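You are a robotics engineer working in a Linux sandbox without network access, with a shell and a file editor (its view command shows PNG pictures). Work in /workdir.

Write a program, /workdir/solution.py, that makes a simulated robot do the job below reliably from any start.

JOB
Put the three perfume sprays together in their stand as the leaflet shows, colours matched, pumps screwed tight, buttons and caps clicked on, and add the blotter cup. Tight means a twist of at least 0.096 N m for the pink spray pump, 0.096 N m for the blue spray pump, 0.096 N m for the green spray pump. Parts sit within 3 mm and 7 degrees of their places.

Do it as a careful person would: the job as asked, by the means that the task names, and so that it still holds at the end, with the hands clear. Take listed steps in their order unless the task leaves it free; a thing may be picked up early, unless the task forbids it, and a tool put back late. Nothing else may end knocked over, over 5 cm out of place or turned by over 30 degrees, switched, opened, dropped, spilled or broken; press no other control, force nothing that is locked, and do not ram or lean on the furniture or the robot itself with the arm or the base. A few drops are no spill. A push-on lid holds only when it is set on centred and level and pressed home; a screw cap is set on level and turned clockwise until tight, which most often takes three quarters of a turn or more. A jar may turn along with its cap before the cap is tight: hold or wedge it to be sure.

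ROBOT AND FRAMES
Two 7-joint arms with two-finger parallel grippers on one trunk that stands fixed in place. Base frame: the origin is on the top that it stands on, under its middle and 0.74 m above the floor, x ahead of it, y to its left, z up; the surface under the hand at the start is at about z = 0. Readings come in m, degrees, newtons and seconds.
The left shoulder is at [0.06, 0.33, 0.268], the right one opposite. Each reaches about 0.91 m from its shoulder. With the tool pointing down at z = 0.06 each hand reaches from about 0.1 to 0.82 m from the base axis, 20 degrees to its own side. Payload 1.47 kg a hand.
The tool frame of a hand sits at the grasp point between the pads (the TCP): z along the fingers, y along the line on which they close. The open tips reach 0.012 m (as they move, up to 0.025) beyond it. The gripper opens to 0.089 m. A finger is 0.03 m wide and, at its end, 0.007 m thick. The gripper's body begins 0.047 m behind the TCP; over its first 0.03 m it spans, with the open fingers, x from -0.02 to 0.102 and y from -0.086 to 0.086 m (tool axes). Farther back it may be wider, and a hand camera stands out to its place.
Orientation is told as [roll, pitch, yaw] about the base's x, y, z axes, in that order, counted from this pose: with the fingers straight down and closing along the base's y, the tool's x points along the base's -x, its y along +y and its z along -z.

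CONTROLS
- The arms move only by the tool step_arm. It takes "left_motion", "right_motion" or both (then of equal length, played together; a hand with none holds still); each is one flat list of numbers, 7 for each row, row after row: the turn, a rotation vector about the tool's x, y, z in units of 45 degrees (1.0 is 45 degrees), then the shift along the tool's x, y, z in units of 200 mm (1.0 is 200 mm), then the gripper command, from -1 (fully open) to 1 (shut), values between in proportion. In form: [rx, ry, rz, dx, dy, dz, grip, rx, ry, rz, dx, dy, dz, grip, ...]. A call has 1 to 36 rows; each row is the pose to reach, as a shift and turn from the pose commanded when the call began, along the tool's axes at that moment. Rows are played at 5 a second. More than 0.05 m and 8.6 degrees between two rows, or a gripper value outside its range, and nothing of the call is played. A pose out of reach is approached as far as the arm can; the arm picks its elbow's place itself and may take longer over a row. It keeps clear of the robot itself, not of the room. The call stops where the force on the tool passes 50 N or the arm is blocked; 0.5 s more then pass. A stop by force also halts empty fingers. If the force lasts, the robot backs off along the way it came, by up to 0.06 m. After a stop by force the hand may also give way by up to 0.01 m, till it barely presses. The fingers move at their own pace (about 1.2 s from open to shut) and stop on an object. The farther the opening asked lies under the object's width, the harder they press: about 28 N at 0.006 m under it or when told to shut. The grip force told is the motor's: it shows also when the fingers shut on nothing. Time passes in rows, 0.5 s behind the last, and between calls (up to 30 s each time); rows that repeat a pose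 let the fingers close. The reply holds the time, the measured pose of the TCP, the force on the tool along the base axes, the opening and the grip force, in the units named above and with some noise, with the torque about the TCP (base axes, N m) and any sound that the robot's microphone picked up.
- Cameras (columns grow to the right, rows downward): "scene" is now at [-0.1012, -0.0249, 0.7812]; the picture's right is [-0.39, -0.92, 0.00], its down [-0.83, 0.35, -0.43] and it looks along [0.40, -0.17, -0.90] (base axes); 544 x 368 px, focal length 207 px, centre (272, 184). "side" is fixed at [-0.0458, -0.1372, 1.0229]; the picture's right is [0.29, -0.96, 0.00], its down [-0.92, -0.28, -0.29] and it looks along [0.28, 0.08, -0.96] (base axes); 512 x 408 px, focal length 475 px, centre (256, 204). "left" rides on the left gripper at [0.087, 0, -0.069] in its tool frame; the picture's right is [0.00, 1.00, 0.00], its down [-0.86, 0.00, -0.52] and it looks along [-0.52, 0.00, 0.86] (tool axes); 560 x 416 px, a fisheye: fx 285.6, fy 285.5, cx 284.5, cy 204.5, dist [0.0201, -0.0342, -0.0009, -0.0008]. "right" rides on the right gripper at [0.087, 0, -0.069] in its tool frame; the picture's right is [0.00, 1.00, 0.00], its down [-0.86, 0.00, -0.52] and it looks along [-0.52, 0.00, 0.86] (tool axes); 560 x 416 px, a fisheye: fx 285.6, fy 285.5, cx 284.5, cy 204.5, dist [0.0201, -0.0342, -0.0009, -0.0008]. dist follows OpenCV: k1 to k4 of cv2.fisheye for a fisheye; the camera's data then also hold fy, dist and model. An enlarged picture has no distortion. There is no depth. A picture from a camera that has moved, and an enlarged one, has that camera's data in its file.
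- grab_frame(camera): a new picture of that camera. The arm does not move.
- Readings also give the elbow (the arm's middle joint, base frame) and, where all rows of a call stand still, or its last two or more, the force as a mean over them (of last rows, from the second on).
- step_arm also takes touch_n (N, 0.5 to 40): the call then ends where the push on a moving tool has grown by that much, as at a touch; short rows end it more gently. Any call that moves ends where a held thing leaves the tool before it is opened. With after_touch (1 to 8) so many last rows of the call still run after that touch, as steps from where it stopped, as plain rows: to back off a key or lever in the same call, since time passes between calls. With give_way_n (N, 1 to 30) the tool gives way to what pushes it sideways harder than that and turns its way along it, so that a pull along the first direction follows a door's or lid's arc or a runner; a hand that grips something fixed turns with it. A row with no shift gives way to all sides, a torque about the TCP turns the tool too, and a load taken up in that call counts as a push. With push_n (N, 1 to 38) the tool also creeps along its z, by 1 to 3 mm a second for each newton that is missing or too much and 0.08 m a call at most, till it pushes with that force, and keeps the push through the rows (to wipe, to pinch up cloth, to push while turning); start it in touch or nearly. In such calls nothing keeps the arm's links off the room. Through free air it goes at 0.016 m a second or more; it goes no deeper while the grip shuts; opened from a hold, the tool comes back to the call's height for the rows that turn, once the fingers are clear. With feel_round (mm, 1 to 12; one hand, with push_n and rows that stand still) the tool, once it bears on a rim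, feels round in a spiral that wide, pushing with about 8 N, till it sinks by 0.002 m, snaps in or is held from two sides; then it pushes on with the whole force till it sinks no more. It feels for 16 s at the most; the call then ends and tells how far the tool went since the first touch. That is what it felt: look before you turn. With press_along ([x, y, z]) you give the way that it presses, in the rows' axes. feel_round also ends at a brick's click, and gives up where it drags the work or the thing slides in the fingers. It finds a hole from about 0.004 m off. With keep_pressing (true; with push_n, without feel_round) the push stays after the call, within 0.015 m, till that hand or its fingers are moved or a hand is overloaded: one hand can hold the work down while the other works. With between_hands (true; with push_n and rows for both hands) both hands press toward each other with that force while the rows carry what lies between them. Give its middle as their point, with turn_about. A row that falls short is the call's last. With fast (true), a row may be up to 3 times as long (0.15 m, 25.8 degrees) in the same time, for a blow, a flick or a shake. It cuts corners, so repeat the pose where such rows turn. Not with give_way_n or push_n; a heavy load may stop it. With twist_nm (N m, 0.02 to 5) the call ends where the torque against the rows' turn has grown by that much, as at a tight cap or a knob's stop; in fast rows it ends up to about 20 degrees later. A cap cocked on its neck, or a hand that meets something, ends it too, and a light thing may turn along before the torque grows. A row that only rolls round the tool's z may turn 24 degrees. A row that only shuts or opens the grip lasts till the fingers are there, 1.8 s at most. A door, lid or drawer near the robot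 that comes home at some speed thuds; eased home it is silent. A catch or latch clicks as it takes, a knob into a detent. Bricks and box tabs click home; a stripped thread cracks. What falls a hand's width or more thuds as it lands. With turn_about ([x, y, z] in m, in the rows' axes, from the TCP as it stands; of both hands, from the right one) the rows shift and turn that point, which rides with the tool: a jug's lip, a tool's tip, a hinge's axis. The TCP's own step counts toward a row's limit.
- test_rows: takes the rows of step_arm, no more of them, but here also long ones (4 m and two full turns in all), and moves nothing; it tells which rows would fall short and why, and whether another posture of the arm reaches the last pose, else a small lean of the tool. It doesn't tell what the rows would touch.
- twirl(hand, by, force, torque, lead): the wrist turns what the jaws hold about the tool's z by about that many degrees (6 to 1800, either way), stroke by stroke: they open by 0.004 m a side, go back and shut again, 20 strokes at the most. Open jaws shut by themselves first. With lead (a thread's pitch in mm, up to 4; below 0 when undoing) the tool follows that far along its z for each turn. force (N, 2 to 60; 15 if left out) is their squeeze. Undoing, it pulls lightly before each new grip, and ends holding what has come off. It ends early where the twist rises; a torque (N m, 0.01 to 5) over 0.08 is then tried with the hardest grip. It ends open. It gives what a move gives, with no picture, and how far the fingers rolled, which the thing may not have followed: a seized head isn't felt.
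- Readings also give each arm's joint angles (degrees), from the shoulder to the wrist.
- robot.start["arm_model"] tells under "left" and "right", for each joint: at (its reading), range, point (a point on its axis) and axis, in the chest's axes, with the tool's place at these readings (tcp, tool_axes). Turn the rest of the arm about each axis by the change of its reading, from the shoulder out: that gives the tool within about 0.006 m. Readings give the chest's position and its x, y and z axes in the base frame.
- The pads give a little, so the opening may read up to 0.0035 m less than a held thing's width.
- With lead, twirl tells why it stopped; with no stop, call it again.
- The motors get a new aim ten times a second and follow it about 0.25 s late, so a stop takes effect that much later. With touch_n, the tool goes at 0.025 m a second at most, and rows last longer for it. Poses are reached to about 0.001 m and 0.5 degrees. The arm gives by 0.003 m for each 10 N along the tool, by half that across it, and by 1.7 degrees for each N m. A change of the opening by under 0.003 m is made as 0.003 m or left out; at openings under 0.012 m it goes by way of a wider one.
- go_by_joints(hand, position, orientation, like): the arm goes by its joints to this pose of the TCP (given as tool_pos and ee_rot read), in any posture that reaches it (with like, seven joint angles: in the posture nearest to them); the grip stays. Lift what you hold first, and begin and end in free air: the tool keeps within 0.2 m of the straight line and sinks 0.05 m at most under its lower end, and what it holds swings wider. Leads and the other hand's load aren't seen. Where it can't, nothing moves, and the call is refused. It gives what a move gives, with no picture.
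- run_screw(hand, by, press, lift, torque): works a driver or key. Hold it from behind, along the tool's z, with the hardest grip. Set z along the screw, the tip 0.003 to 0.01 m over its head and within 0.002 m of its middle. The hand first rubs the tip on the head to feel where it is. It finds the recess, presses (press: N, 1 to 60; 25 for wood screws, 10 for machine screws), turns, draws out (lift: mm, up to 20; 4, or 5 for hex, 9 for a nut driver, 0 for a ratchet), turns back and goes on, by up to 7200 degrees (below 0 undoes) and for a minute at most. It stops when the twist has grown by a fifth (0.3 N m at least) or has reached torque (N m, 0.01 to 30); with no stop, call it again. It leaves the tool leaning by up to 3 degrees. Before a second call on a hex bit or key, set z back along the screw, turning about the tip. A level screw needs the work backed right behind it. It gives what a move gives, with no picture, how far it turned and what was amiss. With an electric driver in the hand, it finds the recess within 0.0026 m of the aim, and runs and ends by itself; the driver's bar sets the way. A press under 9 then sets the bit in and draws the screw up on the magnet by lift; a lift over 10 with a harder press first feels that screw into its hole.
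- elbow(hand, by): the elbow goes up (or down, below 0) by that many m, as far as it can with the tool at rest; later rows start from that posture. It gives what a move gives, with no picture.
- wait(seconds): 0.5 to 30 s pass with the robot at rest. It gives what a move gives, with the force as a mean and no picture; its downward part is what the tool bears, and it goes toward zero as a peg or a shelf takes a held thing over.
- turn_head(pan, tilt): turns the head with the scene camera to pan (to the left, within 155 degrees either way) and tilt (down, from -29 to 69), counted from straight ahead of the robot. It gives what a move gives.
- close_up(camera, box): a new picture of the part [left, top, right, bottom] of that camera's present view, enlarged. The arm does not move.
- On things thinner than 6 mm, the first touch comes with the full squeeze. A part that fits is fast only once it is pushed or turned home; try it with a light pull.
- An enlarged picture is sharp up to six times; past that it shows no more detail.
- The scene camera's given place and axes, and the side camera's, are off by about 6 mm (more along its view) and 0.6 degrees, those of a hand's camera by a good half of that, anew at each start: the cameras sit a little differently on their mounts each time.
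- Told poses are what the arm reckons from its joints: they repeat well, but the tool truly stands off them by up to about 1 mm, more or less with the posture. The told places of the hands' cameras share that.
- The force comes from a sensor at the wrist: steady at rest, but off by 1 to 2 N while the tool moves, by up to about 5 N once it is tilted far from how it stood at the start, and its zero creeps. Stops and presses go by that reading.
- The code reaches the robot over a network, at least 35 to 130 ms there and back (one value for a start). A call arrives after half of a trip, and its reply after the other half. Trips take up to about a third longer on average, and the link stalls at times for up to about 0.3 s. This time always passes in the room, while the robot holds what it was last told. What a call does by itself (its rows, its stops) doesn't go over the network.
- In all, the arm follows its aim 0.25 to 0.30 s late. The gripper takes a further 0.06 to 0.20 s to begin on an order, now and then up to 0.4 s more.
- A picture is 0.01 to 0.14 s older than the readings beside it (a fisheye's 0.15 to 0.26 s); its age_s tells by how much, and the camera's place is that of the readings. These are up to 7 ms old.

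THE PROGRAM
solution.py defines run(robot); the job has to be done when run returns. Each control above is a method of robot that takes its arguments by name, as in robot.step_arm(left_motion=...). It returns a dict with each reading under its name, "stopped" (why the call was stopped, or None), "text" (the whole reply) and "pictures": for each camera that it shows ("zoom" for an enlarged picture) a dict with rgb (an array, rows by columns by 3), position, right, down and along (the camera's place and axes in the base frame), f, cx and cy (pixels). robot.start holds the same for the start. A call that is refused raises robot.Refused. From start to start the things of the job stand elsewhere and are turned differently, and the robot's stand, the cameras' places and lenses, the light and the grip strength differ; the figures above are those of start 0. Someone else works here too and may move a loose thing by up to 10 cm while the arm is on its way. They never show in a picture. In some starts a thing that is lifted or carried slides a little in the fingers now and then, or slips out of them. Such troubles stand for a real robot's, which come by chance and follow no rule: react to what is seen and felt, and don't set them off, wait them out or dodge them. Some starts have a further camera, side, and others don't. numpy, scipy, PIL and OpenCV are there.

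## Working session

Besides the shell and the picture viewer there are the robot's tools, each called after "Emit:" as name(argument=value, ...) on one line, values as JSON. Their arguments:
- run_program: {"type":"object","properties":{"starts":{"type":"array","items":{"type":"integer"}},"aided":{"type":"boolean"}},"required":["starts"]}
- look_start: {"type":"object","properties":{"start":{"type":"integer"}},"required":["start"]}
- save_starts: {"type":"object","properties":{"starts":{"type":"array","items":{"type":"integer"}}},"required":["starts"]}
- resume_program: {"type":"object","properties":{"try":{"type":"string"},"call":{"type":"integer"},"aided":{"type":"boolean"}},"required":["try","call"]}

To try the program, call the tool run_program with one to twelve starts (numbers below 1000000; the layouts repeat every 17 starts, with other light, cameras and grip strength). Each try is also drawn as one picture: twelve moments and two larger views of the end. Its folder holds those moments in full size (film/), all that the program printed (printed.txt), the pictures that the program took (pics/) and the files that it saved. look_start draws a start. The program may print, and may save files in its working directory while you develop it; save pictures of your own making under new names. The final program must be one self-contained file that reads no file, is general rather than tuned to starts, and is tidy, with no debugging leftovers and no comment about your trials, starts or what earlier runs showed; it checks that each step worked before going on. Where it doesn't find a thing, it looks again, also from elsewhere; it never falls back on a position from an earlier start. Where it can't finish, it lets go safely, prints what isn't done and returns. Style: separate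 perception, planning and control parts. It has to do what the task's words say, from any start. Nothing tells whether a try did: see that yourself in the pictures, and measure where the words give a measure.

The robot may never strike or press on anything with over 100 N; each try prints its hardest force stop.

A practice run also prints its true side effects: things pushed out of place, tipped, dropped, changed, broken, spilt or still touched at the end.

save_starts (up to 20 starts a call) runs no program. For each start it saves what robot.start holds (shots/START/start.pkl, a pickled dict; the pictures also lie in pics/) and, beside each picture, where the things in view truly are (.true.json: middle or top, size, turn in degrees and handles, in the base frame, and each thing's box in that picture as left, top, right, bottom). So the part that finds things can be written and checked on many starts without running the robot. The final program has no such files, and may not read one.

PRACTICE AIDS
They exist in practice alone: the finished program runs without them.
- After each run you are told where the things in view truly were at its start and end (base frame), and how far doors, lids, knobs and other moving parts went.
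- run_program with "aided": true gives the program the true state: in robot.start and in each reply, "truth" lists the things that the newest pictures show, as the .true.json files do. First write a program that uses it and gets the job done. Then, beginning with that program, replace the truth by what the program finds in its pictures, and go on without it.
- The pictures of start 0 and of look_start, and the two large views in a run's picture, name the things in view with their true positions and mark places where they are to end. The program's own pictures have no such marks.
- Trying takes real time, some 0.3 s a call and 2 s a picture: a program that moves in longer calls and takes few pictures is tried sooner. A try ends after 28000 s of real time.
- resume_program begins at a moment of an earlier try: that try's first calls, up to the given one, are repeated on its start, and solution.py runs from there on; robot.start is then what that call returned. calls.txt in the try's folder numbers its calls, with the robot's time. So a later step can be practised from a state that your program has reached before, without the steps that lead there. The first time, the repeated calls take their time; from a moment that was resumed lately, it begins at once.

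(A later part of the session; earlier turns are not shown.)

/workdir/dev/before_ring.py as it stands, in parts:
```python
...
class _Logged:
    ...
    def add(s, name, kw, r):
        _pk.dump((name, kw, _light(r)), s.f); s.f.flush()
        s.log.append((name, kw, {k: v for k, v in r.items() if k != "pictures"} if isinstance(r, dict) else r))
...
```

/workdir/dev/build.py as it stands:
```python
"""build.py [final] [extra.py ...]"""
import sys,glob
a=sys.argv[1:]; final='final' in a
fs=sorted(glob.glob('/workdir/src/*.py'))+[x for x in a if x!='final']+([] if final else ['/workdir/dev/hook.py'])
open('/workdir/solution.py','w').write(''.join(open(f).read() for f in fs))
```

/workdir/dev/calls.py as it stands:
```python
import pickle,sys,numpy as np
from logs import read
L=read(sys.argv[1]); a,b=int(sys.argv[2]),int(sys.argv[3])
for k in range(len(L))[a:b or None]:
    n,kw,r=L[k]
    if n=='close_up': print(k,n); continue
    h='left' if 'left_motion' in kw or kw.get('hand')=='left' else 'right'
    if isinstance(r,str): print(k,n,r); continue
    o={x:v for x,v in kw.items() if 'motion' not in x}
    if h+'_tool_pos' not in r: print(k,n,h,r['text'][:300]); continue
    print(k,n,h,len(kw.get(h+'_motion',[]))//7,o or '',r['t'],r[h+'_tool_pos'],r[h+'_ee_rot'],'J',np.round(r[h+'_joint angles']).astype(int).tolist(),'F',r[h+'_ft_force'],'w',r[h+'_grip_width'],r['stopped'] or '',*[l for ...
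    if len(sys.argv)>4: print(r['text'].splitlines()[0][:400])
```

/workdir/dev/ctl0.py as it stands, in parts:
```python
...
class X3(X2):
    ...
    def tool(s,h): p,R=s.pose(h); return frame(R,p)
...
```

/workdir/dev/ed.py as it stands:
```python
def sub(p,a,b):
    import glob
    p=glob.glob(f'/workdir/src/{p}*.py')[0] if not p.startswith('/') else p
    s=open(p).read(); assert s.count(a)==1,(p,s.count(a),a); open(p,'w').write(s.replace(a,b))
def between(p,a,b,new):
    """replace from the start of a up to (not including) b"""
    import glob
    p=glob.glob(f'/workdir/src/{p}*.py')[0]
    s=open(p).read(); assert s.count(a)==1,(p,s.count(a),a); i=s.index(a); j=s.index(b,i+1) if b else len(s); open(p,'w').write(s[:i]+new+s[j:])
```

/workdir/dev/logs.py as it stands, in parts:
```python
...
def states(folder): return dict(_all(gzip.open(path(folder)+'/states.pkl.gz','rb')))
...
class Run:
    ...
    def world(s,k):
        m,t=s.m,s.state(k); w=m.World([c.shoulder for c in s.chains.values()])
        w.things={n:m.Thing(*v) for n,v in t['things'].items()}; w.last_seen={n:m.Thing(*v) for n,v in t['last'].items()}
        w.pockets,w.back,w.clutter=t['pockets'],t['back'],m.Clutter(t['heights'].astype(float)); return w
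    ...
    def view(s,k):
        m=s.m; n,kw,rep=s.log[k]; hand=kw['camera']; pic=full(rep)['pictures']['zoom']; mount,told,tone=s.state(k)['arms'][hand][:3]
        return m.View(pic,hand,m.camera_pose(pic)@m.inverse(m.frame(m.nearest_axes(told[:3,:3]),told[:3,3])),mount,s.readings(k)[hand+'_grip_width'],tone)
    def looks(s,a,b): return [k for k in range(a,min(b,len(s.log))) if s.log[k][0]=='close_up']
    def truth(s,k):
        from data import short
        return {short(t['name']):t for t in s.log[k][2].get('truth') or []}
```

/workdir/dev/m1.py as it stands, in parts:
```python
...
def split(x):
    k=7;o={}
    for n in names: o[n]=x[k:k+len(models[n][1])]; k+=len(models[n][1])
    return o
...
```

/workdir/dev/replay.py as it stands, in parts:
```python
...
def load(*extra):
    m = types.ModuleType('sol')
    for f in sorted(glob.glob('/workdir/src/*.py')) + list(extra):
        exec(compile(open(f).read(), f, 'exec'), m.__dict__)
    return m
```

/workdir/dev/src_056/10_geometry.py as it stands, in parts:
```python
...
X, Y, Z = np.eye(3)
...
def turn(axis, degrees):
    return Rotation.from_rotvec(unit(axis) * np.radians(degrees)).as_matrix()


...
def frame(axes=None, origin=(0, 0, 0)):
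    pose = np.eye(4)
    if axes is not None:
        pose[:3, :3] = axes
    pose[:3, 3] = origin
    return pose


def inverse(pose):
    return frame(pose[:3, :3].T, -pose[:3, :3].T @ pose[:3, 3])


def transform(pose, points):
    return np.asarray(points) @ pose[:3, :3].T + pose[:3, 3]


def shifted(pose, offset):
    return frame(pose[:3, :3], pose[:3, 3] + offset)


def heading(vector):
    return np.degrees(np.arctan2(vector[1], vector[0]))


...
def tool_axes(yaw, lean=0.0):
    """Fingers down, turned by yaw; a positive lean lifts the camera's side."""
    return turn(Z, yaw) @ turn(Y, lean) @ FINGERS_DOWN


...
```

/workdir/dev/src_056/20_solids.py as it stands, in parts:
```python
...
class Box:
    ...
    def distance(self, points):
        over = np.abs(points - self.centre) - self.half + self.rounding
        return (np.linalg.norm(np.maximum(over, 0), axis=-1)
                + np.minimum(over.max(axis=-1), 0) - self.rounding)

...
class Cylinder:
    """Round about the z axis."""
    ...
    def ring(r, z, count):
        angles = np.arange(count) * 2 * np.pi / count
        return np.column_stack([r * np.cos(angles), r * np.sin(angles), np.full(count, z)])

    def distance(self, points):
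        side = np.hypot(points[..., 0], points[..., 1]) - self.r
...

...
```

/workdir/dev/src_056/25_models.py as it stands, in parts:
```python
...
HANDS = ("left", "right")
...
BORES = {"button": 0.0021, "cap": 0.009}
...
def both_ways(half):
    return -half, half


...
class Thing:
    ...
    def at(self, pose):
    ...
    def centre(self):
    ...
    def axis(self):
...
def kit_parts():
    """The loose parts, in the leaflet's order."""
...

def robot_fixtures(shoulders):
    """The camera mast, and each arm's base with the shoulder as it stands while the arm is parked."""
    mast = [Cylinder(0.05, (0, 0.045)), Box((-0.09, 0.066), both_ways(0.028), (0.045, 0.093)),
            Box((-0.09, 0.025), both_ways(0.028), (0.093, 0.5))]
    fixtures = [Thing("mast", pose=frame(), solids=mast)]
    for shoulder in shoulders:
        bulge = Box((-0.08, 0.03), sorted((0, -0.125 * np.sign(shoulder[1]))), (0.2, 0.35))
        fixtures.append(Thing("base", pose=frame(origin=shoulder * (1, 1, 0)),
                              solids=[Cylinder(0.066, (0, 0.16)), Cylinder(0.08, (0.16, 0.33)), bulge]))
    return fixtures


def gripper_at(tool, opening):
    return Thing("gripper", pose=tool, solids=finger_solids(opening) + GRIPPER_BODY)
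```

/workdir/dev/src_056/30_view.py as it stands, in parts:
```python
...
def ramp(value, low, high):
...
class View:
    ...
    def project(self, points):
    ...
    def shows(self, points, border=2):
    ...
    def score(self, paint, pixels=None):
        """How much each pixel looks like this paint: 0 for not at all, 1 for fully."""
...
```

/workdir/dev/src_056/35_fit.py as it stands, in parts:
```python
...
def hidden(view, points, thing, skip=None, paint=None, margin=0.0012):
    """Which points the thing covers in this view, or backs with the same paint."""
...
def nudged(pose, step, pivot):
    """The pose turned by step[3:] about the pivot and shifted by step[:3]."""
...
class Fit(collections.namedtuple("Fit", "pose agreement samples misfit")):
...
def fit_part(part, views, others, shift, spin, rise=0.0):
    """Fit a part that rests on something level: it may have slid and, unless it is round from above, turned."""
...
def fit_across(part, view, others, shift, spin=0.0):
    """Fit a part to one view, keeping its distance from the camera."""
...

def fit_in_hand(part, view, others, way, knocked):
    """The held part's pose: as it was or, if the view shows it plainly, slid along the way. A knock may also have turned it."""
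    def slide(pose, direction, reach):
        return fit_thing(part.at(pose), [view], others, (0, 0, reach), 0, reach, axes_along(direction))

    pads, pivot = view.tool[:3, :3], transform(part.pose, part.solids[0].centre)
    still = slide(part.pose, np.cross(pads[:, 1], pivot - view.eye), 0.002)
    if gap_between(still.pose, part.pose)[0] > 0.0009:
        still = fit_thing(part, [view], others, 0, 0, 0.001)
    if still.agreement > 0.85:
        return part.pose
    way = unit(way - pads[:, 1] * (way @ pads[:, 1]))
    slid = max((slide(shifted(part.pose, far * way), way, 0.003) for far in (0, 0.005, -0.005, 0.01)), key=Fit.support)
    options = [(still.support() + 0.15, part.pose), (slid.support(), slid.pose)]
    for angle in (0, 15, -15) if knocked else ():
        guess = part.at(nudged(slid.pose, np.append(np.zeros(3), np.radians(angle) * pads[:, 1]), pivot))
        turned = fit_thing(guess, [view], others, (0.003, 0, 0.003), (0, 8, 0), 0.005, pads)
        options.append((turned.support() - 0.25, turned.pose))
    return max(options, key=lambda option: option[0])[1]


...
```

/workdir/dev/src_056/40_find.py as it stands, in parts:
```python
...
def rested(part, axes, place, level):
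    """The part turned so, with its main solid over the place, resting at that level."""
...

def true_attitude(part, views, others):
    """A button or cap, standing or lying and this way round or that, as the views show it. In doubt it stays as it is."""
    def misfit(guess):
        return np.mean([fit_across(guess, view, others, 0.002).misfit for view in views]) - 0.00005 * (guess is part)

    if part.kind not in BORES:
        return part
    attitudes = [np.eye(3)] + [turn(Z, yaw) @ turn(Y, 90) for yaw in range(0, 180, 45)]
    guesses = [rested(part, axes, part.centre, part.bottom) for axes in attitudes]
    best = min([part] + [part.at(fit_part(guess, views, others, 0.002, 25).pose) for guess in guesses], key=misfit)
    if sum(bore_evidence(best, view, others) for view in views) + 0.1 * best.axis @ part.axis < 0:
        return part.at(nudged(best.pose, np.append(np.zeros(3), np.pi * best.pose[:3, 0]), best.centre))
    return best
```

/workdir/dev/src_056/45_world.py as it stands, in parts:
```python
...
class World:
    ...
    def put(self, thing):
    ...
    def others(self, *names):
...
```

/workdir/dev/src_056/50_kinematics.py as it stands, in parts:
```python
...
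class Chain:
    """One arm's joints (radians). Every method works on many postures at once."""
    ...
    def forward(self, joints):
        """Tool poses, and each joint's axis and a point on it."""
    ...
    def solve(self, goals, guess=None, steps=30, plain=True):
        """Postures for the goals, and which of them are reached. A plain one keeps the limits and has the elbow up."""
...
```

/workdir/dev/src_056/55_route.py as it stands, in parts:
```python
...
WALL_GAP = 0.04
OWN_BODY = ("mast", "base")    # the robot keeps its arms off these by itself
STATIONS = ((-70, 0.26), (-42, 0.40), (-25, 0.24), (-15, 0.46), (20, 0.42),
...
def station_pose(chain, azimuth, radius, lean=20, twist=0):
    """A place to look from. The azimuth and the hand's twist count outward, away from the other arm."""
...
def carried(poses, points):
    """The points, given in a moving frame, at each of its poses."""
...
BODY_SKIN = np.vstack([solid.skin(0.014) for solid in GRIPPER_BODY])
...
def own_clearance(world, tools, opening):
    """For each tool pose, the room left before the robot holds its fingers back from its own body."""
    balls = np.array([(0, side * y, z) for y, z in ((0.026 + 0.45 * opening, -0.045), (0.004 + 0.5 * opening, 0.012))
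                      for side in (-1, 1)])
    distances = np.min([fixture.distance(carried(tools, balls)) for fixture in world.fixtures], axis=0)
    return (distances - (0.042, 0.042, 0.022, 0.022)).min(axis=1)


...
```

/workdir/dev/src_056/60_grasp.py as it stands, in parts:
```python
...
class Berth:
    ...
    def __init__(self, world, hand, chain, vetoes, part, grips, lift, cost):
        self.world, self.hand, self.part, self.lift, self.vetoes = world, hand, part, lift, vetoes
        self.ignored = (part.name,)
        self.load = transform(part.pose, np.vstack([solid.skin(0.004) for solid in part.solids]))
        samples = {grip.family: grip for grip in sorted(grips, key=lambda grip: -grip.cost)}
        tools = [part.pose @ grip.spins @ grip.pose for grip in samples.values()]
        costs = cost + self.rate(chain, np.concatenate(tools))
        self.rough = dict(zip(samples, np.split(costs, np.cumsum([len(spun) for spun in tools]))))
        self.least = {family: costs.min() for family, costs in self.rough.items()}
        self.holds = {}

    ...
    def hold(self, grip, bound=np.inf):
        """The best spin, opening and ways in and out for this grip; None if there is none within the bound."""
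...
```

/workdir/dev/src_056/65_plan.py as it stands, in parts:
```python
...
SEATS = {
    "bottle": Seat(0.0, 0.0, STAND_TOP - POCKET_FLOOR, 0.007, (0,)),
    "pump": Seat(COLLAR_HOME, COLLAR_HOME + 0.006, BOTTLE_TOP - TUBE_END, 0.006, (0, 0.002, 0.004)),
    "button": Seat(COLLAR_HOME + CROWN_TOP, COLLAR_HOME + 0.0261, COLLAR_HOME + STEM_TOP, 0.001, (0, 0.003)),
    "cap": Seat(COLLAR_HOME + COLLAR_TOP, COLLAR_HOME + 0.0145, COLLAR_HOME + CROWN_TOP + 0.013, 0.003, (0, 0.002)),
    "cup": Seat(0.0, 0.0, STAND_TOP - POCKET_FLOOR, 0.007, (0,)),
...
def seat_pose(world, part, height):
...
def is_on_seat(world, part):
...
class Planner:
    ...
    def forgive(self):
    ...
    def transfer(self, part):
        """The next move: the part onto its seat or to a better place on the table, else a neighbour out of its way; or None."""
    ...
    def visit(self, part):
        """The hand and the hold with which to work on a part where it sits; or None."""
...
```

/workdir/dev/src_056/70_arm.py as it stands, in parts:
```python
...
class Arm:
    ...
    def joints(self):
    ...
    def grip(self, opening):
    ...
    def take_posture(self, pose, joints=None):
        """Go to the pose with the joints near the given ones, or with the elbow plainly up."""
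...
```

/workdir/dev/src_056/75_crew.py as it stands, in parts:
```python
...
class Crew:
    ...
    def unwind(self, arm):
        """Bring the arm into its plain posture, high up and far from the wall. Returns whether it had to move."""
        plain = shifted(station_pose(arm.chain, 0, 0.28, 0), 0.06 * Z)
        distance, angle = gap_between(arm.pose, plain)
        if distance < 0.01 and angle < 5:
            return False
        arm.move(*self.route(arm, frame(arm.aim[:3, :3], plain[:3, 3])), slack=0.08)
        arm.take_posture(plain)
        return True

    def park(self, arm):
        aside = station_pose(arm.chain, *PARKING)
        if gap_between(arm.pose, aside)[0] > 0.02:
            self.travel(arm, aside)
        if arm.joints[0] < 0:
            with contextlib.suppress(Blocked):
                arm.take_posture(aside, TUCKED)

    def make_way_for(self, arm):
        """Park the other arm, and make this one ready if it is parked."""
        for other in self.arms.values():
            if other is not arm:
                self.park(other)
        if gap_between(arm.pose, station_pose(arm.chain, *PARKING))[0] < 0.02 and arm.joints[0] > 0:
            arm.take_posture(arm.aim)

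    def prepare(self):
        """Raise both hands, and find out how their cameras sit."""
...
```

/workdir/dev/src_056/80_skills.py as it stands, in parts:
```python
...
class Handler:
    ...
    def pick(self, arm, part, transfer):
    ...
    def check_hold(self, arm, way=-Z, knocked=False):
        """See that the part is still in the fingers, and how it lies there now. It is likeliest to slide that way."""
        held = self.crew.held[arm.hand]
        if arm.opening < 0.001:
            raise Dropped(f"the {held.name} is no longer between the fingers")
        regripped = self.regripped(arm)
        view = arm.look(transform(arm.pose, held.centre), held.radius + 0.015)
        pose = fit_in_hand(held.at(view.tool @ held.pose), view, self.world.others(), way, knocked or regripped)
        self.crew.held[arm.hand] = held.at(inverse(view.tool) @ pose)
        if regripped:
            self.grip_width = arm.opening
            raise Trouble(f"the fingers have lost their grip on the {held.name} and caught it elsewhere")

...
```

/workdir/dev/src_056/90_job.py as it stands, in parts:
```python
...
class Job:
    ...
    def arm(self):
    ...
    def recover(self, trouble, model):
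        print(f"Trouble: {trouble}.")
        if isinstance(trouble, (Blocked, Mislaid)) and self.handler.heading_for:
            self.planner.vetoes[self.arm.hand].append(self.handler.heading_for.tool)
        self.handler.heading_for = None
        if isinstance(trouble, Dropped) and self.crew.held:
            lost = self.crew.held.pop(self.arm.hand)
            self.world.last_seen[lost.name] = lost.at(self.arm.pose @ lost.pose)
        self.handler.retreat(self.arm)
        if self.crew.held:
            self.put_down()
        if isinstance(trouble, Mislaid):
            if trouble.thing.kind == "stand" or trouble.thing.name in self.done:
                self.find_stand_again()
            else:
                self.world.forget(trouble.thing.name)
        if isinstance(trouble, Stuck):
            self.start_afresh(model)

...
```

```bash
cd /workdir && export PYTHONPATH=dev:$PYTHONPATH OMP_NUM_THREADS=1; python3 - <<'E'
from ed import *
between('25','def robot_fixtures','def gripper_at','''def robot_fixtures(shoulders):
    """The camera mast, each arm's base, and its shoulder's bulge as it stands while the arm is parked."""
    mast = [Cylinder(0.05, (0, 0.045)), Box((-0.09, 0.066), both_ways(0.028), (0.045, 0.093)),
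            Box((-0.09, 0.025), both_ways(0.028), (0.093, 0.5))]
    fixtures = [Thing("mast", pose=frame(), solids=mast)]
    for hand, shoulder in zip(HANDS, shoulders):
        pose = frame(origin=shoulder * (1, 1, 0))
        bulge = Box((-0.08, 0.03), sorted((0, -0.125 * np.sign(shoulder[1]))), (0.2, 0.35))
        fixtures += [Thing("base", pose=pose, solids=[Cylinder(0.066, (0, 0.16)), Cylinder(0.08, (0.16, 0.33))]),
                     Thing(f"{hand} shoulder", pose=pose, solids=[bulge])]
    return fixtures


''')
sub('55','OWN_BODY = ("mast", "base")  ','OWN_BODY = ("mast", "base", "left shoulder", "right shoulder")  ')
sub('55','back from its own body."""','back from an arm\'s base."""')
sub('55','np.min([fixture.distance(carried(tools, balls)) for fixture in world.fixtures], axis=0)','np.min([base.distance(carried(tools, balls)) for base in world.fixtures if base.kind == "base"], axis=0)')
sub('60','self.ignored = (part.name,)','self.ignored = (part.name, f"{hand} shoulder")')
E
python3 dev/build.py dev/spy.py
N=4 python3 dev/t28.py 056_start310 622 'blue button' & N=4 python3 dev/t28.py 056_start311 324 'green bottle'; wait
cat > dev/plan_all.py <<'E'
"""plan the whole job offline from the first state of each run: plan_all.py run ..."""
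import sys,time
from logs import *
for run in sys.argv[1:]:
    R=Run(run); m=R.m
    k=min(j for j,t in R.states.items() if t['pockets'] and t['heights'].min()<.1)
    W=R.world(k); P=m.Planner(W,R.chains); out=[]; t0=time.time()
    for model in m.kit_parts():
        P.forgive(); costs=[]
        if model.name not in W: out.append(model.name+' MISSING'); continue
        for step in range(5):
            r=P.transfer(W[model.name])
            if not r: costs.append('NONE'); break
            if step==0 and r.pick.cost+r.grip.cost>2.5:
                n=0
                while n<4:
                    P.vetoes[(r if n==0 else q).hand].append((r if n==0 else q).pick.tool); q=P.transfer(W[model.name])
                    if not q: break
                    n+=1
                costs.append(f'[alt{n}]'); P.forgive()
            P.busy_hand=r.hand; costs.append(f"{r.hand[0]}{r.cost:.1f}"+('' if r.goal.name==model.name else '*')+(f's{r.grip.family[0]}' if r.grip.family[0]>(model.kind=='bottle') else ''))
            W.put(r.goal if m.is_on_seat(W,r.goal) else r.goal)
            if m.is_on_seat(W,r.goal): break
            P.set_downs[r.goal.name]+=1
        part=W.put(model.at(m.seat_pose(W,model,m.SEATS[model.kind].home)))
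        v=P.visit(part)
        if not v or v.hold.cost>2: costs.append('V'+(f'{v.hold.cost:.1f}' if v else 'NONE'))
        out.append(''.join(w[:2] for w in model.name.split())+':'+','.join(costs))
    print(int(run.split('start')[1])%17,run,round(time.time()-t0),'s',' '.join(out),flush=True)
E
(python3 dev/plan_all.py 056_start306 056_start307 056_start308 053_start105 056_start310 056_start311 056_start312 056_start313 056_start314 > /tmp/p1.txt 2>&1 &  python3 dev/plan_all.py 048_start26 048_start27 055_start215 055_start216 053_start115 048_start31 049_start32 051_start101 > /tmp/p2.txt 2>&1; wait); cat /tmp/p1.txt /tmp/p2.txt
```

```text
green bottle right 3.3 fam0/30 w24 u-2 to[ 0.321 -0.018  0.012] | c1.7 tilt30 cam154 o30 own143 | c0.9 tilt30 cam95 o38 own236 2.0 s
green bottle left 3.8 fam0/-30 w24 u2 to[ 0.321 -0.018  0.012] | c2.1 tilt30 cam-26 o30 own143 | c1.1 tilt30 cam-85 o38 own236 1.0 s
green bottle right 4.6 fam0/-30 w24 u2 to[ 0.321 -0.018  0.012] | c2.4 tilt30 cam-26 o30 own143 | c1.6 tilt30 cam-85 o38 own236 1.9 s
green bottle left 4.9 fam0/15 w24 u6 to[ 0.321 -0.018  0.012] | c3.0 tilt15 cam154 o30 own135 | c0.1 tilt15 cam-85 o38 own272 0.7 s
blue button right 5.6 fam0/-30 w13 u12 to[ 0.289 -0.032  0.085] | c2.3 tilt30 cam150 o27 own44 | c1.5 tilt30 cam45 o27 own264 8.9 s
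blue button right 6.4 fam0/-30 w13 u12 to[ 0.289 -0.032  0.085] | c3.1 tilt30 cam60 o27 own54 | c1.5 tilt30 cam45 o27 own264 9.0 s
blue button none 0.6
Still running in the background as job /tmp/bash_jobs.1000/de07464807e9 (pid 7571).
```

```bash
cd /workdir && export PYTHONPATH=dev:$PYTHONPATH OMP_NUM_THREADS=1; python3 dev/calls.py 056_start314 2389 2411 | cut -c1-330; cat dev/t69.py dev/mem.py; cat /tmp/p1.txt /tmp/p2.txt
```

```text
2389 step_arm left 8  3198.6 [0.3204, 0.4549, 0.1869] [0.1, -60.2, -74.9] J [-149, 37, 95, 140, 15, 77, 56] F [-1.0, -0.9, 0.5] w 0.0237 
2390 test_rows left every row is in reach
2391 step_arm left 20  3203.8 [0.3441, 0.6245, 0.1552] [33.8, 17.0, -163.1] J [-144, 61, 92, 129, -27, 63, -21] F [-0.4, -1.3, 1.0] w 0.024 
2392 step_arm left 10  3206.6 [0.3405, 0.7056, 0.1416] [-0.1, 29.9, 149.9] J [-142, 69, 91, 123, -46, 62, -59] F [-0.4, -1.3, 1.1] w 0.024 
2393 step_arm left 19  3211.1 [0.3396, 0.3302, 0.4197] [-0.1, 30.2, 149.8] J [-143, 67, 157, 137, -17, 77, -9] F [-0.2, -1.1, 1.7] w 0.024 
2394 go_by_joints it found no way there; nothing moved
2395 step_arm left 4  3212.6 [0.3396, 0.3302, 0.4197] [-0.1, 30.2, 149.8] J [-143, 67, 157, 137, -17, 77, -9] F [-0.3, -1.2, 1.5] w 0.024 
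2396 test_rows left every row is in reach
2397 step_arm left 18  3217.2 [0.3891, 0.6812, 0.1414] [0.2, 30.0, 150.4] J [-135, 75, 93, 123, -54, 63, -48] F [-0.1, -1.2, 1.6] w 0.024 
2398 step_arm left 20  3221.9 [0.3393, 0.329, 0.4194] [0.0, 29.9, 150.0] J [-136, 69, 155, 136, -23, 80, -3] F [-0.4, -0.9, 0.8] w 0.024 
2399 step_arm left 4  3223.3 [0.3398, 0.3294, 0.4193] [0.0, 29.9, 150.0] J [-136, 69, 155, 136, -23, 79, -3] F [-0.4, -0.9, 0.7] w 0.024 
2400 go_by_joints it found no way there; nothing moved
2401 step_arm left 4  3224.8 [0.3398, 0.3294, 0.4193] [0.0, 29.9, 150.0] J [-136, 69, 155, 136, -23, 79, -3] F [-0.7, -1.2, 1.0] w 0.024 
2402 test_rows left every row is in reach
2403 step_arm left 18  3229.6 [0.3895, 0.6807, 0.1417] [0.0, 29.8, 150.2] J [-134, 85, 97, 122, -62, 71, -44] F [-0.5, -1.1, 1.6] w 0.024 
2404 step_arm left 20  3234.3 [0.3382, 0.3296, 0.4199] [-0.2, 30.1, 150.1] J [-128, 73, 154, 136, -28, 83, 3] F [-0.8, -0.8, 1.3] w 0.024 
2405 step_arm left 4  3235.7 [0.3392, 0.3301, 0.4197] [-0.1, 30.1, 150.1] J [-128, 73, 154, 136, -28, 83, 3] F [-0.8, -0.8, 1.2] w 0.024 
2406 go_by_joints it found no way there; nothing moved
2407 test_rows left every row is in reach
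2408 step_arm left 20  3240.5 [0.3296, 0.6522, 0.4202] [-0.1, 0.0, -130.1] J [-136, 36, 118, 92, -33, 104, 28] F [-0.8, -0.8, 1.8] w 0.024 
2409 step_arm left 5  3242.1 [0.3303, 0.6511, 0.36] [0.0, 0.0, -130.1] J [-140, 41, 118, 105, -36, 96, 31] F [-0.7, -0.9, 1.5] w 0.024 
2410 go_by_joints it found no way there; nothing moved
"""t69.py run: offline survey; dump all sightings (with true/false) to dev/sight/RUN.pkl"""
import sys,os
src=open('/workdir/dev/mem.py').read().split("J=m.Job(R)")[0]; exec(src)
S=[]; cp=m.choose_parts
def choose(s,o): S.append((s,o)); return cp(s,o)
m.choose_parts=choose; m.Crew.map_table=lambda *a:None
J=m.Job(R); J.take_stock(); W=J.world
"""mem.py run [old.py]: redo a logged run's survey offline, tracing memory and cpu; errors against the truth"""
import sys,pickle,time,types,os,numpy as np
from logs import path,full
from replay import load
from data import short
import tracemalloc
if os.environ.get('V'): tracemalloc.start()
def mem():
if len(sys.argv)>2: m=types.ModuleType('old'); exec(open(sys.argv[2]).read(),m.__dict__)
else: m=load()
class Rp:
    class Refused(Exception): pass
    def __init__(s,f):
        import gzip
        last=pickle.load(gzip.open(path(f)+'/states.pkl.gz'))[0]
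        s.f=open(path(f)+'/calls.pkl','rb'); s.pics=[]; s.T={}
        for k in range(last+1):
            at=s.f.tell(); n,kw,r=pickle.load(s.f)
            if not isinstance(r,dict): continue
            s.T.update({short(t['name']):t['centre'] for t in r.get('truth') or []})
            if k==0: s.start=full(r)
            if n=='close_up': s.pics.append((kw,rd,at))
            elif 'left_tool_pos' in r: rd={x:v for x,v in r.items() if x not in('pictures','truth')}
    def goto(s,arm,goal=None,opening=None):
        h=arm.hand; goal=arm.pose if goal is None else goal; opening=arm.opening if opening is None else opening; best=[]
        for kw,rd,at in s.pics:
            if kw['camera']==h:
                arm.link.readings=rd; d,a=m.gap_between(arm.pose,goal); best.append((max(d-.01,0)+max(a-3,0)/100+.01*abs(arm.opening-opening),at,rd))
        if min(best)[0]>.01: raise m.Blocked('no such view')
        s.now=arm.link.readings=min(best)[2]; arm.aim=arm.pose
    def close_up(s,camera,box):
        h=camera; c=[(np.abs(np.subtract(kw['box'],box)).sum()+1000*abs(rd[h+'_grip_width']-s.now[h+'_grip_width']),at) for kw,rd,at in s.pics if kw['camera']==h and np.linalg.norm(np.subtract(rd[h+'_tool_pos'],s.now[h+'_tool_pos']))<.01]
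        s.f.seek(min(c)[1]); return full(pickle.load(s.f)[2])
R=Rp(sys.argv[1])
m.Crew.travel=lambda c,arm,goal:R.goto(arm,goal); m.Crew.make_way_for=lambda *a:None; m.Arm.move=lambda *a,**k:None; m.Arm.grip=lambda arm,o:R.goto(arm,None,o)
def wrap(o,n):
    f=getattr(o,n)
    def g(*a,**k):
        b=mem(); t=time.process_time(); r=f(*a,**k); print(n,b,'->',mem(),f'cpu {time.process_time()-t:.0f}',flush=True); return r
    setattr(o,n,g)
if os.environ.get('V'):
  for o,n in [(m,'fit_mount'),(m,'find_slab'),(m,'find_spots'),(m.Crew,'zoom'),(m,'choose_parts'),(m,'refine_mount'),(m.Clutter,'carve'),(m,'find_far_edge'),(m.Planner,'transfer')]: wrap(o,n)
J=m.Job(R); J.take_stock(); W=J.world
E={n:np.linalg.norm((t.centre-R.T[n])[:2])*1000 for n,t in W.things.items() if n in R.T}
print(sys.argv[1],'cpu %.0f'%time.process_time(),'mem',mem(),'found',len(W.things),f'err mean {np.mean(list(E.values())):.2f} max {max(E.values()):.1f} {max(E,key=E.get)}',round(W.back,3),int(W.clutter.heights.sum()),*[(a.mount[:3,3]*1000).round(2) for a in J.crew.arms.values()])
if os.environ.get('V'):
  for p in m.kit_parts()[:5]:
    J.planner.transfer(W[p.name]); W.put(p.at(m.seat_pose(W,p,m.SEATS[p.kind].home)))
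0 056_start306 83 s pibo:r0.3 blbo:r0.1 grbo:r0.4 pipu:r6.9 blpu:r0.2,r5.2 grpu:l10.1 pibu:l2.4 blbu:l1.6 grbu:l2.6 pica:l0.6 blca:r1.6 grca:l0.9 cu:l0.5
1 056_start307 105 s pibo:l0.3 blbo:l0.1 grbo:l0.1 pipu:l0.8,r5.6 blpu:l1.7,l6.6 grpu:l5.3 pibu:r1.7 blbu:l2.7 grbu:r2.1 pica:r0.5 blca:r0.7 grca:r0.8 cu:l1.8
2 056_start308 189 s pibo:r0.9 blbo:r0.2 grbo:r0.1 pipu:[alt4],r4.4s2,r4.3 blpu:l4.8 grpu:r1.3,r5.2 pibu:r1.7 blbu:r1.4 grbu:l1.7 pica:l1.2 blca:l0.5 grca:r0.8 cu:r0.3
3 053_start105 106 s pibo:l0.4 blbo:l0.0 grbo:r0.4 pipu:r0.4,r4.6 blpu:r2.3,r6.4 grpu:r0.5,l4.3 pibu:r1.9 blbu:l1.8 grbu:r1.8 pica:r0.5 blca:l0.8 grca:l0.5 cu:l0.0
9 048_start26 457 s pibo:l0.1 blbo:l0.2 grbo:l0.0 pipu:[alt4],r10.1s1 blpu:l1.9,r5.0 grpu:[alt4],l2.7,l7.0 pibu:l1.4 blbu:r1.8 grbu:l1.7 pica:r0.8 blca:r0.6 grca:r0.8 cu:l1.0
10 048_start27 90 s pibo:r1.0 blbo:r0.2 grbo:r0.0 pipu:r1.7,l6.0 blpu:r0.5,r5.7 grpu:r5.2 pibu:l2.5 blbu:r1.8 grbu:l1.7 pica:l0.5 blca:l0.5 grca:l0.6 cu:l0.5
```

```bash
cd /workdir && python3 - <<'E'
import json,glob,collections
seen=collections.defaultdict(set)
for f in glob.glob('shots/*/pics/*.true.json'):
    d=json.load(open(f)); 
    for t in (d if isinstance(d,list) else d.get('things',d.get('truth',[]))):
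        seen[t['name'],tuple(t.get('size',()))].add(int(f.split('/')[1])%17)
for k,v in sorted(seen.items()): print(k,len(v))
E
```

```text
('blotter cup', (0.034, 0.034, 0.083)) 17
('blue perfume bottle', (0.036, 0.024, 0.061)) 17
('blue spray button', (0.013, 0.013, 0.013)) 17
('blue spray cap', (0.024, 0.024, 0.027)) 17
('blue spray pump', (0.024, 0.024, 0.063)) 17
('green perfume bottle', (0.036, 0.024, 0.061)) 17
('green spray button', (0.013, 0.013, 0.013)) 17
('green spray cap', (0.024, 0.024, 0.027)) 17
('green spray pump', (0.024, 0.024, 0.063)) 17
('marble perfume stand', (0.25, 0.072, 0.028)) 17
('orange eyeshadow pan', (0.03, 0.03, 0.016)) 2
('perfume spray leaflet', (0.42, 0.193, 0.265)) 15
('pink perfume bottle', (0.036, 0.024, 0.061)) 17
('pink spray button', (0.013, 0.013, 0.013)) 17
('pink spray cap', (0.024, 0.024, 0.027)) 17
('pink spray pump', (0.024, 0.024, 0.063)) 17
('powder brush', (0.035, 0.035, 0.068)) 3
('pump holder', (0.06, 0.17, 0.05)) 16
```

```bash
cd /workdir && export PYTHONPATH=dev:$PYTHONPATH OMP_NUM_THREADS=1; cat > dev/t73.py <<'E'
import glob,pickle,numpy as np
from logs import *
for d in sorted(glob.glob('runs/04[7-9]*')+glob.glob('runs/05[0-35-9]*')):
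    try: f=open(d+'/calls.pkl','rb')
    except: continue
    k=-1; big={'left':[],'right':[]}; ref=[]; wr={'left':[],'right':[]}
    while True:
        try: n,kw,r=pickle.load(f)
        except EOFError: break
        k+=1
        if k==0 and d.endswith('314'): print(r['arm_model']['left']['range'])
        if isinstance(r,str): ref.append((k,n,r[:20])); continue
        for h in big:
            j=r.get(h+'_joint angles')
            if j and abs(j[2])>100: big[h].append(k)
            if j and abs(j[4])>130: wr[h].append(k)
    print(d,{h:(v[0],v[-1],len(v)) for h,v in big.items() if v},'wrist',{h:(v[0],v[-1],len(v)) for h,v in wr.items() if v},ref[:4],len(ref))
E
python3 dev/t73.py; cat /tmp/p1.txt /tmp/p2.txt
```

```text
runs/047_start19 {'right': (322, 795, 19)} wrist {} [] 0
runs/047_start20 {'right': (749, 776, 19)} wrist {} [] 0
runs/047_start23 {'left': (430, 497, 24)} wrist {'right': (356, 364, 5)} [] 0
runs/047_start35 {'left': (265, 494, 27), 'right': (343, 674, 22)} wrist {} [] 0
runs/048_start26 {'left': (384, 401, 5), 'right': (466, 482, 10)} wrist {'right': (519, 525, 4)} [] 0
runs/048_start27 {'left': (399, 881, 6), 'right': (239, 547, 8)} wrist {} [] 0
runs/048_start30 {'left': (278, 325, 24)} wrist {} [] 0
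runs/048_start31 {'right': (376, 389, 8)} wrist {} [] 0
runs/049_start24 {'left': (753, 753, 1), 'right': (539, 551, 6)} wrist {'right': (578, 587, 6)} [] 0
runs/049_start32 {'right': (243, 251, 5)} wrist {'right': (394, 403, 6)} [] 0
runs/049_start33 {'right': (253, 483, 85)} wrist {'right': (438, 440, 2)} [] 0
runs/049_start41 {'left': (678, 703, 6), 'right': (449, 522, 8)} wrist {'right': (488, 504, 8)} [] 0
runs/050_start33 {'left': (196, 200, 3)} wrist {'right': (129, 138, 6)} [] 0
runs/051_start101 {'left': (483, 487, 3), 'right': (237, 337, 52)} wrist {'right': (417, 426, 6)} [] 0
runs/051_start102 {'right': (375, 594, 30)} wrist {'right': (551, 563, 7)} [] 0
runs/051_start103 {'left': (255, 492, 21), 'right': (337, 672, 25)} wrist {} [] 0
runs/051_start104 {'left': (482, 484, 2)} wrist {} [] 0
runs/053_start105 {'right': (488, 517, 16)} wrist {} [] 0
runs/053_start109 {} wrist {} [] 0
runs/053_start115 {} wrist {} [] 0
runs/053_start119 {'right': (660, 676, 8)} wrist {} [] 0
runs/055_start215 {'left': (687, 759, 46)} wrist {} [] 0
runs/055_start216 {} wrist {'right': (391, 399, 5)} [] 0
runs/056_start306 {'right': (247, 811, 9)} wrist {} [] 0
runs/056_start307 {'left': (497, 675, 11), 'right': (367, 408, 21)} wrist {} [] 0
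runs/056_start308 {'left': (1566, 1581, 11), 'right': (314, 352, 16)} wrist {} [] 0
runs/056_start309 {'right': (494, 1270, 25)} wrist {} [] 0
runs/056_start310 {'right': (253, 551, 81)} wrist {} [] 0
runs/056_start311 {'right': (267, 301, 18)} wrist {} [] 0
runs/056_start312 {'left': (445, 456, 3), 'right': (584, 759, 29)} wrist {} [] 0
runs/056_start313 {'left': (817, 821, 3), 'right': (356, 446, 2)} wrist {} [] 0
[[-175.0, 175.0], [-116.0, 118.0], [-175.0, 175.0], [-3.0, 181.0], [-175.0, 175.0], [-95.0, 178.0], [-175.0, 175.0]]
runs/056_start314 {'left': (655, 2409, 20), 'right': (718, 879, 139)} wrist {'right': (751, 878, 53)} [(2394, 'go_by_joints', 'it found no way ther'), (2400, 'go_by_joints', 'it found no way ther'), (2406, 'go_by_joints', 'it found no way ther'), (2410, 'go_by_joints', 'it found no way ther')] 4
0 056_start306 83 s pibo:r0.3 blbo:r0.1 grbo:r0.4 pipu:r6.9 blpu:r0.2,r5.2 grpu:l10.1 pibu:l2.4 blbu:l1.6 grbu:l2.6 pica:l0.6 blca:r1.6 grca:l0.9 cu:l0.5
1 056_start307 105 s pibo:l0.3 blbo:l0.1 grbo:l0.1 pipu:l0.8,r5.6 blpu:l1.7,l6.6 grpu:l5.3 pibu:r1.7 blbu:l2.7 grbu:r2.1 pica:r0.5 blca:r0.7 grca:r0.8 cu:l1.8
2 056_start308 189 s pibo:r0.9 blbo:r0.2 grbo:r0.1 pipu:[alt4],r4.4s2,r4.3 blpu:l4.8 grpu:r1.3,r5.2 pibu:r1.7 blbu:r1.4 grbu:l1.7 pica:l1.2 blca:l0.5 grca:r0.8 cu:r0.3
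3 053_start105 106 s pibo:l0.4 blbo:l0.0 grbo:r0.4 pipu:r0.4,r4.6 blpu:r2.3,r6.4 grpu:r0.5,l4.3 pibu:r1.9 blbu:l1.8 grbu:r1.8 pica:r0.5 blca:l0.8 grca:l0.5 cu:l0.0
9 048_start26 457 s pibo:l0.1 blbo:l0.2 grbo:l0.0 pipu:[alt4],r10.1s1 blpu:l1.9,r5.0 grpu:[alt4],l2.7,l7.0 pibu:l1.4 blbu:r1.8 grbu:l1.7 pica:r0.8 blca:r0.6 grca:r0.8 cu:l1.0
10 048_start27 90 s pibo:r1.0 blbo:r0.2 grbo:r0.0 pipu:r1.7,l6.0 blpu:r0.5,r5.7 grpu:r5.2 pibu:l2.5 blbu:r1.8 grbu:l1.7 pica:l0.5 blca:l0.5 grca:l0.6 cu:l0.5
```

```bash
cd /workdir && export PYTHONPATH=dev:$PYTHONPATH OMP_NUM_THREADS=1; cat > dev/t74.py <<'E'
import pickle,numpy as np
from replay import load
m=load(); st=pickle.load(open('shots/0/start.pkl','rb')); ch=m.Chain(st,'left'); rng=np.random.default_rng(0)
RG=np.radians(st['arm_model']['left']['range'])
plain=m.shifted(m.station_pose(ch,0,0.28,0),0.06*m.Z); pj=ch.solve([plain])[0][0]; print(np.degrees(pj).round())
up=m.shifted(m.station_pose(ch,-35,0.46,0),0.06*m.Z); uj=ch.solve([up])[0][0]; print(np.degrees(uj).round(),up[:3,3])
N=1500
goals=np.array([m.frame(m.tool_axes(rng.uniform(0,360),rng.uniform(-60,60)),plain[:3,3]) for _ in range(N)])
g=rng.uniform(RG[:,0],RG[:,1],(N,7)); g[:,3]=2.2; g[:,4]*=rng.random(N)**2; g[:,5]=1.2
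J,ok=ch.solve(goals,g,60,plain=False); ok&=((J>RG[:,0])&(J<RG[:,1])).all(1)&(ch.forward(J)[2][:,3,2]>.33); J=J[ok]; print(len(J))
def dev(a,b):
    P=ch.forward(a+np.linspace(0,1,30)[:,None]*(b-a))[0]; p=P[:,:3,3]; d=p[-1]-p[0]; t=np.clip((p-p[0])@d/(d@d+1e-9),0,1)
    return np.linalg.norm(p-p[0]-t[:,None]*d,axis=1).max(), min(p[0,2],p[-1,2])-p[:,2].min(), m.carried(P,m.BODY_SKIN[::9])[...,0].max()
good=lambda d:d[0]<.2 and d[1]<.05
bad=[j for j in J if not good(dev(j,pj))]; print('direct refused',len(bad))
import collections; C=collections.Counter(); X=[]
for j in bad:
    t=np.clip(j[2],-2.4,2.4)*np.array([-1,0,1,0,0,0,0])
    d1=dev(j,uj+t); d2=dev(uj+t,uj); C[good(d1),good(d2),abs(j[4])>1.6,abs(j[2])>1.6]+=1
    if good(d1): X.append(d1[2])
print(C,np.percentile(X,[50,90,100]))
E
python3 dev/t74.py; cat /tmp/p1.txt /tmp/p2.txt | cut -c1-20; ps aux | grep plan_all | head -3
```

```text
[ -0. -35.  -0. 116.   0.  99.  -0.]
[35. -1. -0. 86.  0. 95. -0.] [0.43667794 0.06617884 0.42      ]
635
direct refused 227
Counter({(np.True_, np.True_, np.False_, np.True_): 216, (np.False_, np.True_, np.False_, np.True_): 6, (np.True_, np.True_, np.False_, np.False_): 3, (np.False_, np.True_, np.False_, np.False_): 1, (np.False_, np.True_, np.True_, np.False_): 1}) [0.54390669 0.55586075 0.56621758]
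0 056_start306 83 s 
1 056_start307 105 s
2 056_start308 189 s
3 053_start105 106 s
9 048_start26 457 s 
10 048_start27 90 s 
agent     7767  0.0  0.0   4320  2700 ?        S    20:08   0:00 grep plan_all
```

```bash
cd /workdir && export PYTHONPATH=dev:$PYTHONPATH OMP_NUM_THREADS=1
python3 - <<'E'
from ed import *
sub('75','''        arm.take_posture(plain)
        return True
''','''        try:
            arm.take_posture(plain)
        except Blocked:
            self.untwist_shoulder(arm)
        return True

    def untwist_shoulder(self, arm):
        """A shoulder that has gone half round can only be turned back with the upper arm upright."""
        upright = shifted(station_pose(arm.chain, -35, 0.46, 0), 0.06 * Z)
        twist = np.clip(arm.joints[2], -2.4, 2.4)
        arm.take_posture(upright, arm.chain.solve([upright])[0][0] + (-twist, 0, twist, 0, 0, 0, 0))
        arm.take_posture(upright)
''')
sub('75','''and arm.joints[0] > 0:
            arm.take_posture(arm.aim)
''','''and arm.joints[0] > 0:
            with contextlib.suppress(Blocked):
                arm.take_posture(arm.aim)
''')
between('40','def true_attitude',None,'''def end_for_end(part):
    pivot = transform(part.pose, part.solids[0].centre)
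    return part.at(nudged(part.pose, np.append(np.zeros(3), np.pi * part.pose[:3, 0]), pivot))


def neck_evidence(part, view, others):
    """Up to 1 if the view shows a bottle's neck or the cup's blotters where the pose has them; down to -1 if opposite."""
    neck, paint, shares = part.solids[1], part.colour or "white", []
    for guess in (part, end_for_end(part)):
        points = transform(guess.pose, Cylinder.ring(0.5 * neck.r, neck.centre[2], 12))
        shown = view.shows(points) & ~hidden(view, points, guess, neck, paint)
        for other in others + view.blockers:
            shown &= ~hidden(view, points, other, None, paint)
        shares.append(np.mean(shown * (ramp(view.score(paint, view.project(points)), 0, 0.5) - 0.5)))
    return shares[0] - shares[1]


def true_attitude(part, views, others):
    """The part standing or lying, and this way round or that, as the views show it. In doubt it stays as it is."""
    def misfit(guess):
        return np.mean([fit_across(guess, view, others, 0.002).misfit for view in views]) - 0.00005 * (guess is part)

    if part.kind in BORES:
        attitudes = [np.eye(3)] + [turn(Z, yaw) @ turn(Y, 90) for yaw in range(0, 180, 45)]
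        guesses = [rested(part, axes, part.centre, part.bottom) for axes in attitudes]
        best = min([part] + [part.at(fit_part(guess, views, others, 0.002, 25).pose) for guess in guesses], key=misfit)
    elif part.kind == "pump" or part.axis[2] > 0.7:
        return part
    else:
        best = part
    evidence = bore_evidence if part.kind in BORES else neck_evidence
    return end_for_end(best) if sum(evidence(best, view, others) for view in views) + 0.1 * best.axis @ part.axis < 0 else best
''')
sub('35','def fit_in_hand(part, view, others, way, knocked):','def fit_in_hand(part, view, others, way, farthest, knocked):')
sub('35','''    slid = max((slide(shifted(part.pose, far * way), way, 0.003) for far in (0, 0.005, -0.005, 0.01)), key=Fit.support)
''','''    starts = [shifted(part.pose, far * way) for far in sorted(np.arange(-0.005, farthest + 0.001, 0.005), key=abs)]
    slid = max((slide(start, way, 0.003) for start in starts), key=Fit.support)
''')
sub('80','''        pose = fit_in_hand(held.at(view.tool @ held.pose), view, self.world.others(), way, knocked or regripped)
''','''        farthest = held.radius if regripped else 0.01
        pose = fit_in_hand(held.at(view.tool @ held.pose), view, self.world.others(), way, farthest, knocked or regripped)
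''')
sub('90','''        if isinstance(trouble, Dropped) and self.crew.held:
            lost = self.crew.held.pop(self.arm.hand)
            self.world.last_seen[lost.name] = lost.at(self.arm.pose @ lost.pose)
''','''        if self.crew.held and self.arm.grip(0.0) < 0.001:
            lost = self.crew.held.pop(self.arm.hand)
            self.world.last_seen[lost.name] = lost.at(self.arm.pose @ lost.pose)
        if self.crew.held and isinstance(trouble, Dropped):
            self.handler.check_hold(self.arm, knocked=True)
''')
E
python3 dev/build.py dev/spy.py
cat > dev/t75.py <<'E'
from logs import *
for run,k,name,ks in [('056_start314',495,'blue bottle',(470,504)),('056_start308',1523,'cup',(1497,1532)),('056_start308',1550,'cup',(1550,1560)),('037_start22',46,'pink bottle',(20,60))]:
    R=Run(run) if run[:3]!='037' else Run(run,'023_start22'); m=R.m; W=R.world(k); p=W[name]; o=W.others(name)
    vs={j:R.view(j) for j in R.looks(*ks)}; vs={j:v for j,v in vs.items() if v.shows(p.centre)}
    print(run,name,{j:round(m.neck_evidence(p,v,o),2).item() for j,v in vs.items()},m.true_attitude(p,list(vs.values()),o).centre.round(3))
R=Run('056_start308'); m=R.m; W=R.world(1170); cup=W['cup']; v0=R.view(1179); held=m.inverse(v0.tool)@cup.pose; v=R.view(1185)
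pose=m.fit_in_hand(cup.at(v.tool@held),v,W.others('cup'),v.tool[:3,2],cup.radius,True); print(cup.at(pose).centre,cup.at(v.tool@held).centre,R.truth(1185).get('cup'))
E
python3 dev/t75.py;  cat /tmp/p1.txt /tmp/p2.txt | grep -v "^\([0-39]\|10\) "
```

```text
11 055_start215 97 s pibo:l0.0 blbo:l0.3 grbo:r0.4 pipu:r3.7 blpu:l2.3,r4.4 grpu:r0.8,r4.1 pibu:r1.6 blbu:[alt4],l3.1 grbu:l2.1 pica:r0.8 blca:r0.5 grca:r0.5 cu:l0.6Traceback (most recent call last):
  File "/workdir/dev/t75.py", line 3, in <module>
    R=Run(run) if run[:3]!='037' else Run(run,'023_start22'); m=R.m; W=R.world(k); p=W[name]; o=W.others(name)
                                                                                     ~^^^^^^
  File "/workdir/src/45_world.py", line 71, in __getitem__
    return self.things[name]
           ~~~~~~~~~~~^^^^^^
KeyError: 'blue bottle'
```

```bash
cd /workdir && export PYTHONPATH=dev:$PYTHONPATH OMP_NUM_THREADS=1; sed -i 's/W=R.world(k); p=W\[name\]/W=R.world(min(j for j,t in R.states.items() if j>=k-4 and name in t["things"])); p=W[name]/' dev/t75.py; python3 dev/t75.py;  cat /tmp/p1.txt /tmp/p2.txt | grep -v "^\([0-39]\|10\) "; grep -n "states" -B3 -A12 dev/hook.py | head -60
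```

```text
056_start314 blue bottle {470: 0.0} [0.3  0.7  0.03]
056_start308 cup {} [ 0.45  -0.334  0.017]
056_start308 cup {} [ 0.325 -0.138  0.053]
11 055_start215 97 s pibo:l0.0 blbo:l0.3 grbo:r0.4 pipu:r3.7 blpu:l2.3,r4.4 grpu:r0.8,r4.1 pibu:r1.6 blbu:[alt4],l3.1 grbu:l2.1 pica:r0.8 blca:r0.5 grca:r0.5 cu:l0.6
37-_advance = Job.advance
38-def _ckpt(job):
39-    import gzip
40:    with gzip.open("states.pkl.gz", "ab") as f: _pk.dump((len(_L.log) - 1, _state(job)), f)
41-def _adv(job, model):
42-    _ckpt(job); return _advance(job, model)
43-Job.advance = _adv
44-_run = run
45-def run(robot):
46-    global _L, print
47-    _L = _Logged(robot); t = _tm.time()
48-    import builtins, resource
49-    print = lambda *a: builtins.print(f"[{len(_L.log)-1}]", *a, file=_out, flush=True)
50-    _out = open("dev.txt", "w")
51-    try:
52-        if "_RESUME" in globals():Traceback (most recent call last):
  File "/workdir/dev/t75.py", line 3, in <module>
    R=Run(run) if run[:3]!='037' else Run(run,'023_start22'); m=R.m; W=R.world(min(j for j,t in R.states.items() if j>=k-4 and name in t["things"])); p=W[name]; o=W.others(name)
                                      ~~~^^^^^^^^^^^^^^^^^^^
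  File "/workdir/dev/logs.py", line 18, in __init__
    s.m=load(); s.log=read(folder); s.states=states(folder); s.start=full((read(first) if first else s.log)[0][2])
                      ~~~~^^^^^^^^
  File "/workdir/dev/logs.py", line 10, in read
    def read(folder): return _all(open(path(folder)+'/calls.pkl','rb'))
                                  ~~~~^^^^^^^^^^^^^^^^^^^^^^^^^^^^^^^^
FileNotFoundError: [Errno 2] No such file or directory: '/workdir/runs/037_start22/calls.pkl'
```

```bash
cd /workdir && export PYTHONPATH=dev:$PYTHONPATH OMP_NUM_THREADS=1; cat > dev/t75.py <<'E'
from logs import *
def mk(m,name,c,a):
    t=m.Thing(*name.split()[::-1]); ax=m.turn(m.Z,m.heading(np.array(a)))@m.turn(m.Y,90)@m.turn(m.Z,90); return t.at(m.frame(ax,np.array(c)-ax@t.middle))
for run,name,c,a,ks in [('056_start314','blue bottle',(.32,.584,.012),(.63,.78,0),(470,504)),('056_start308','cup',(.516,-.186,.017),(.95,.32,0),(1497,1532)),('056_start308','cup',(.45,-.334,.017),(0,1,0),(1550,1560))]:
    R=Run(run); m=R.m; W=R.world(ks[0]); p=mk(m,name,c,a); o=W.others(name)
    vs={j:R.view(j) for j in R.looks(*ks)}; vs={j:v for j,v in vs.items() if v.shows(p.centre)}
    print(run,name,{j:round(m.neck_evidence(p,v,o),2).item() for j,v in vs.items()},m.true_attitude(p,list(vs.values()),o).centre.round(3))
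W=R.world(1170); cup=W['cup']; v0=R.view(1179); held=m.inverse(v0.tool)@cup.pose; v=R.view(1185)
pose=m.fit_in_hand(cup.at(v.tool@held),v,W.others('cup'),v.tool[:3,2],cup.radius,True); print(cup.at(pose).centre,cup.at(v.tool@held).centre,R.truth(1185).get('cup'))
E
python3 dev/t75.py; which py-spy; cat /tmp/p1.txt /tmp/p2.txt | grep -v "^\([0-39]\|1[01]\) "
```

```text
056_start314 blue bottle {470: -1.0, 474: -0.949999988079071, 475: -0.9700000286102295, 479: -0.9200000166893005, 480: -0.9200000166893005, 484: 0.0, 485: 0.0, 488: -1.0, 489: -1.0, 499: 0.0, 501: 0.0, 503: 0.0} [0.314 0.577 0.012]
056_start308 cup {1504: 0.8600000143051147, 1510: 1.0, 1516: 1.0, 1521: 0.8500000238418579, 1527: 1.0, 1529: 0.75, 1531: 0.6700000166893005} [ 0.516 -0.186  0.017]
056_start308 cup {1555: 0.5, 1557: 0.5, 1559: 0.5} [ 0.45  -0.334  0.017]
[ 0.15472941 -0.06915756  0.31393338] [ 0.1500744  -0.08194264  0.35135467] {'name': 'blotter cup', 'centre': [0.155, -0.069, 0.311], 'size': [0.034, 0.034, 0.083], 'yaw': -20.0, 'tilt': 19, 'foot_top_z': [0.266, 0.356]}which: no py-spy in (/usr/local/sbin:/usr/local/bin:/usr/sbin:/usr/bin:/sbin:/bin)
```

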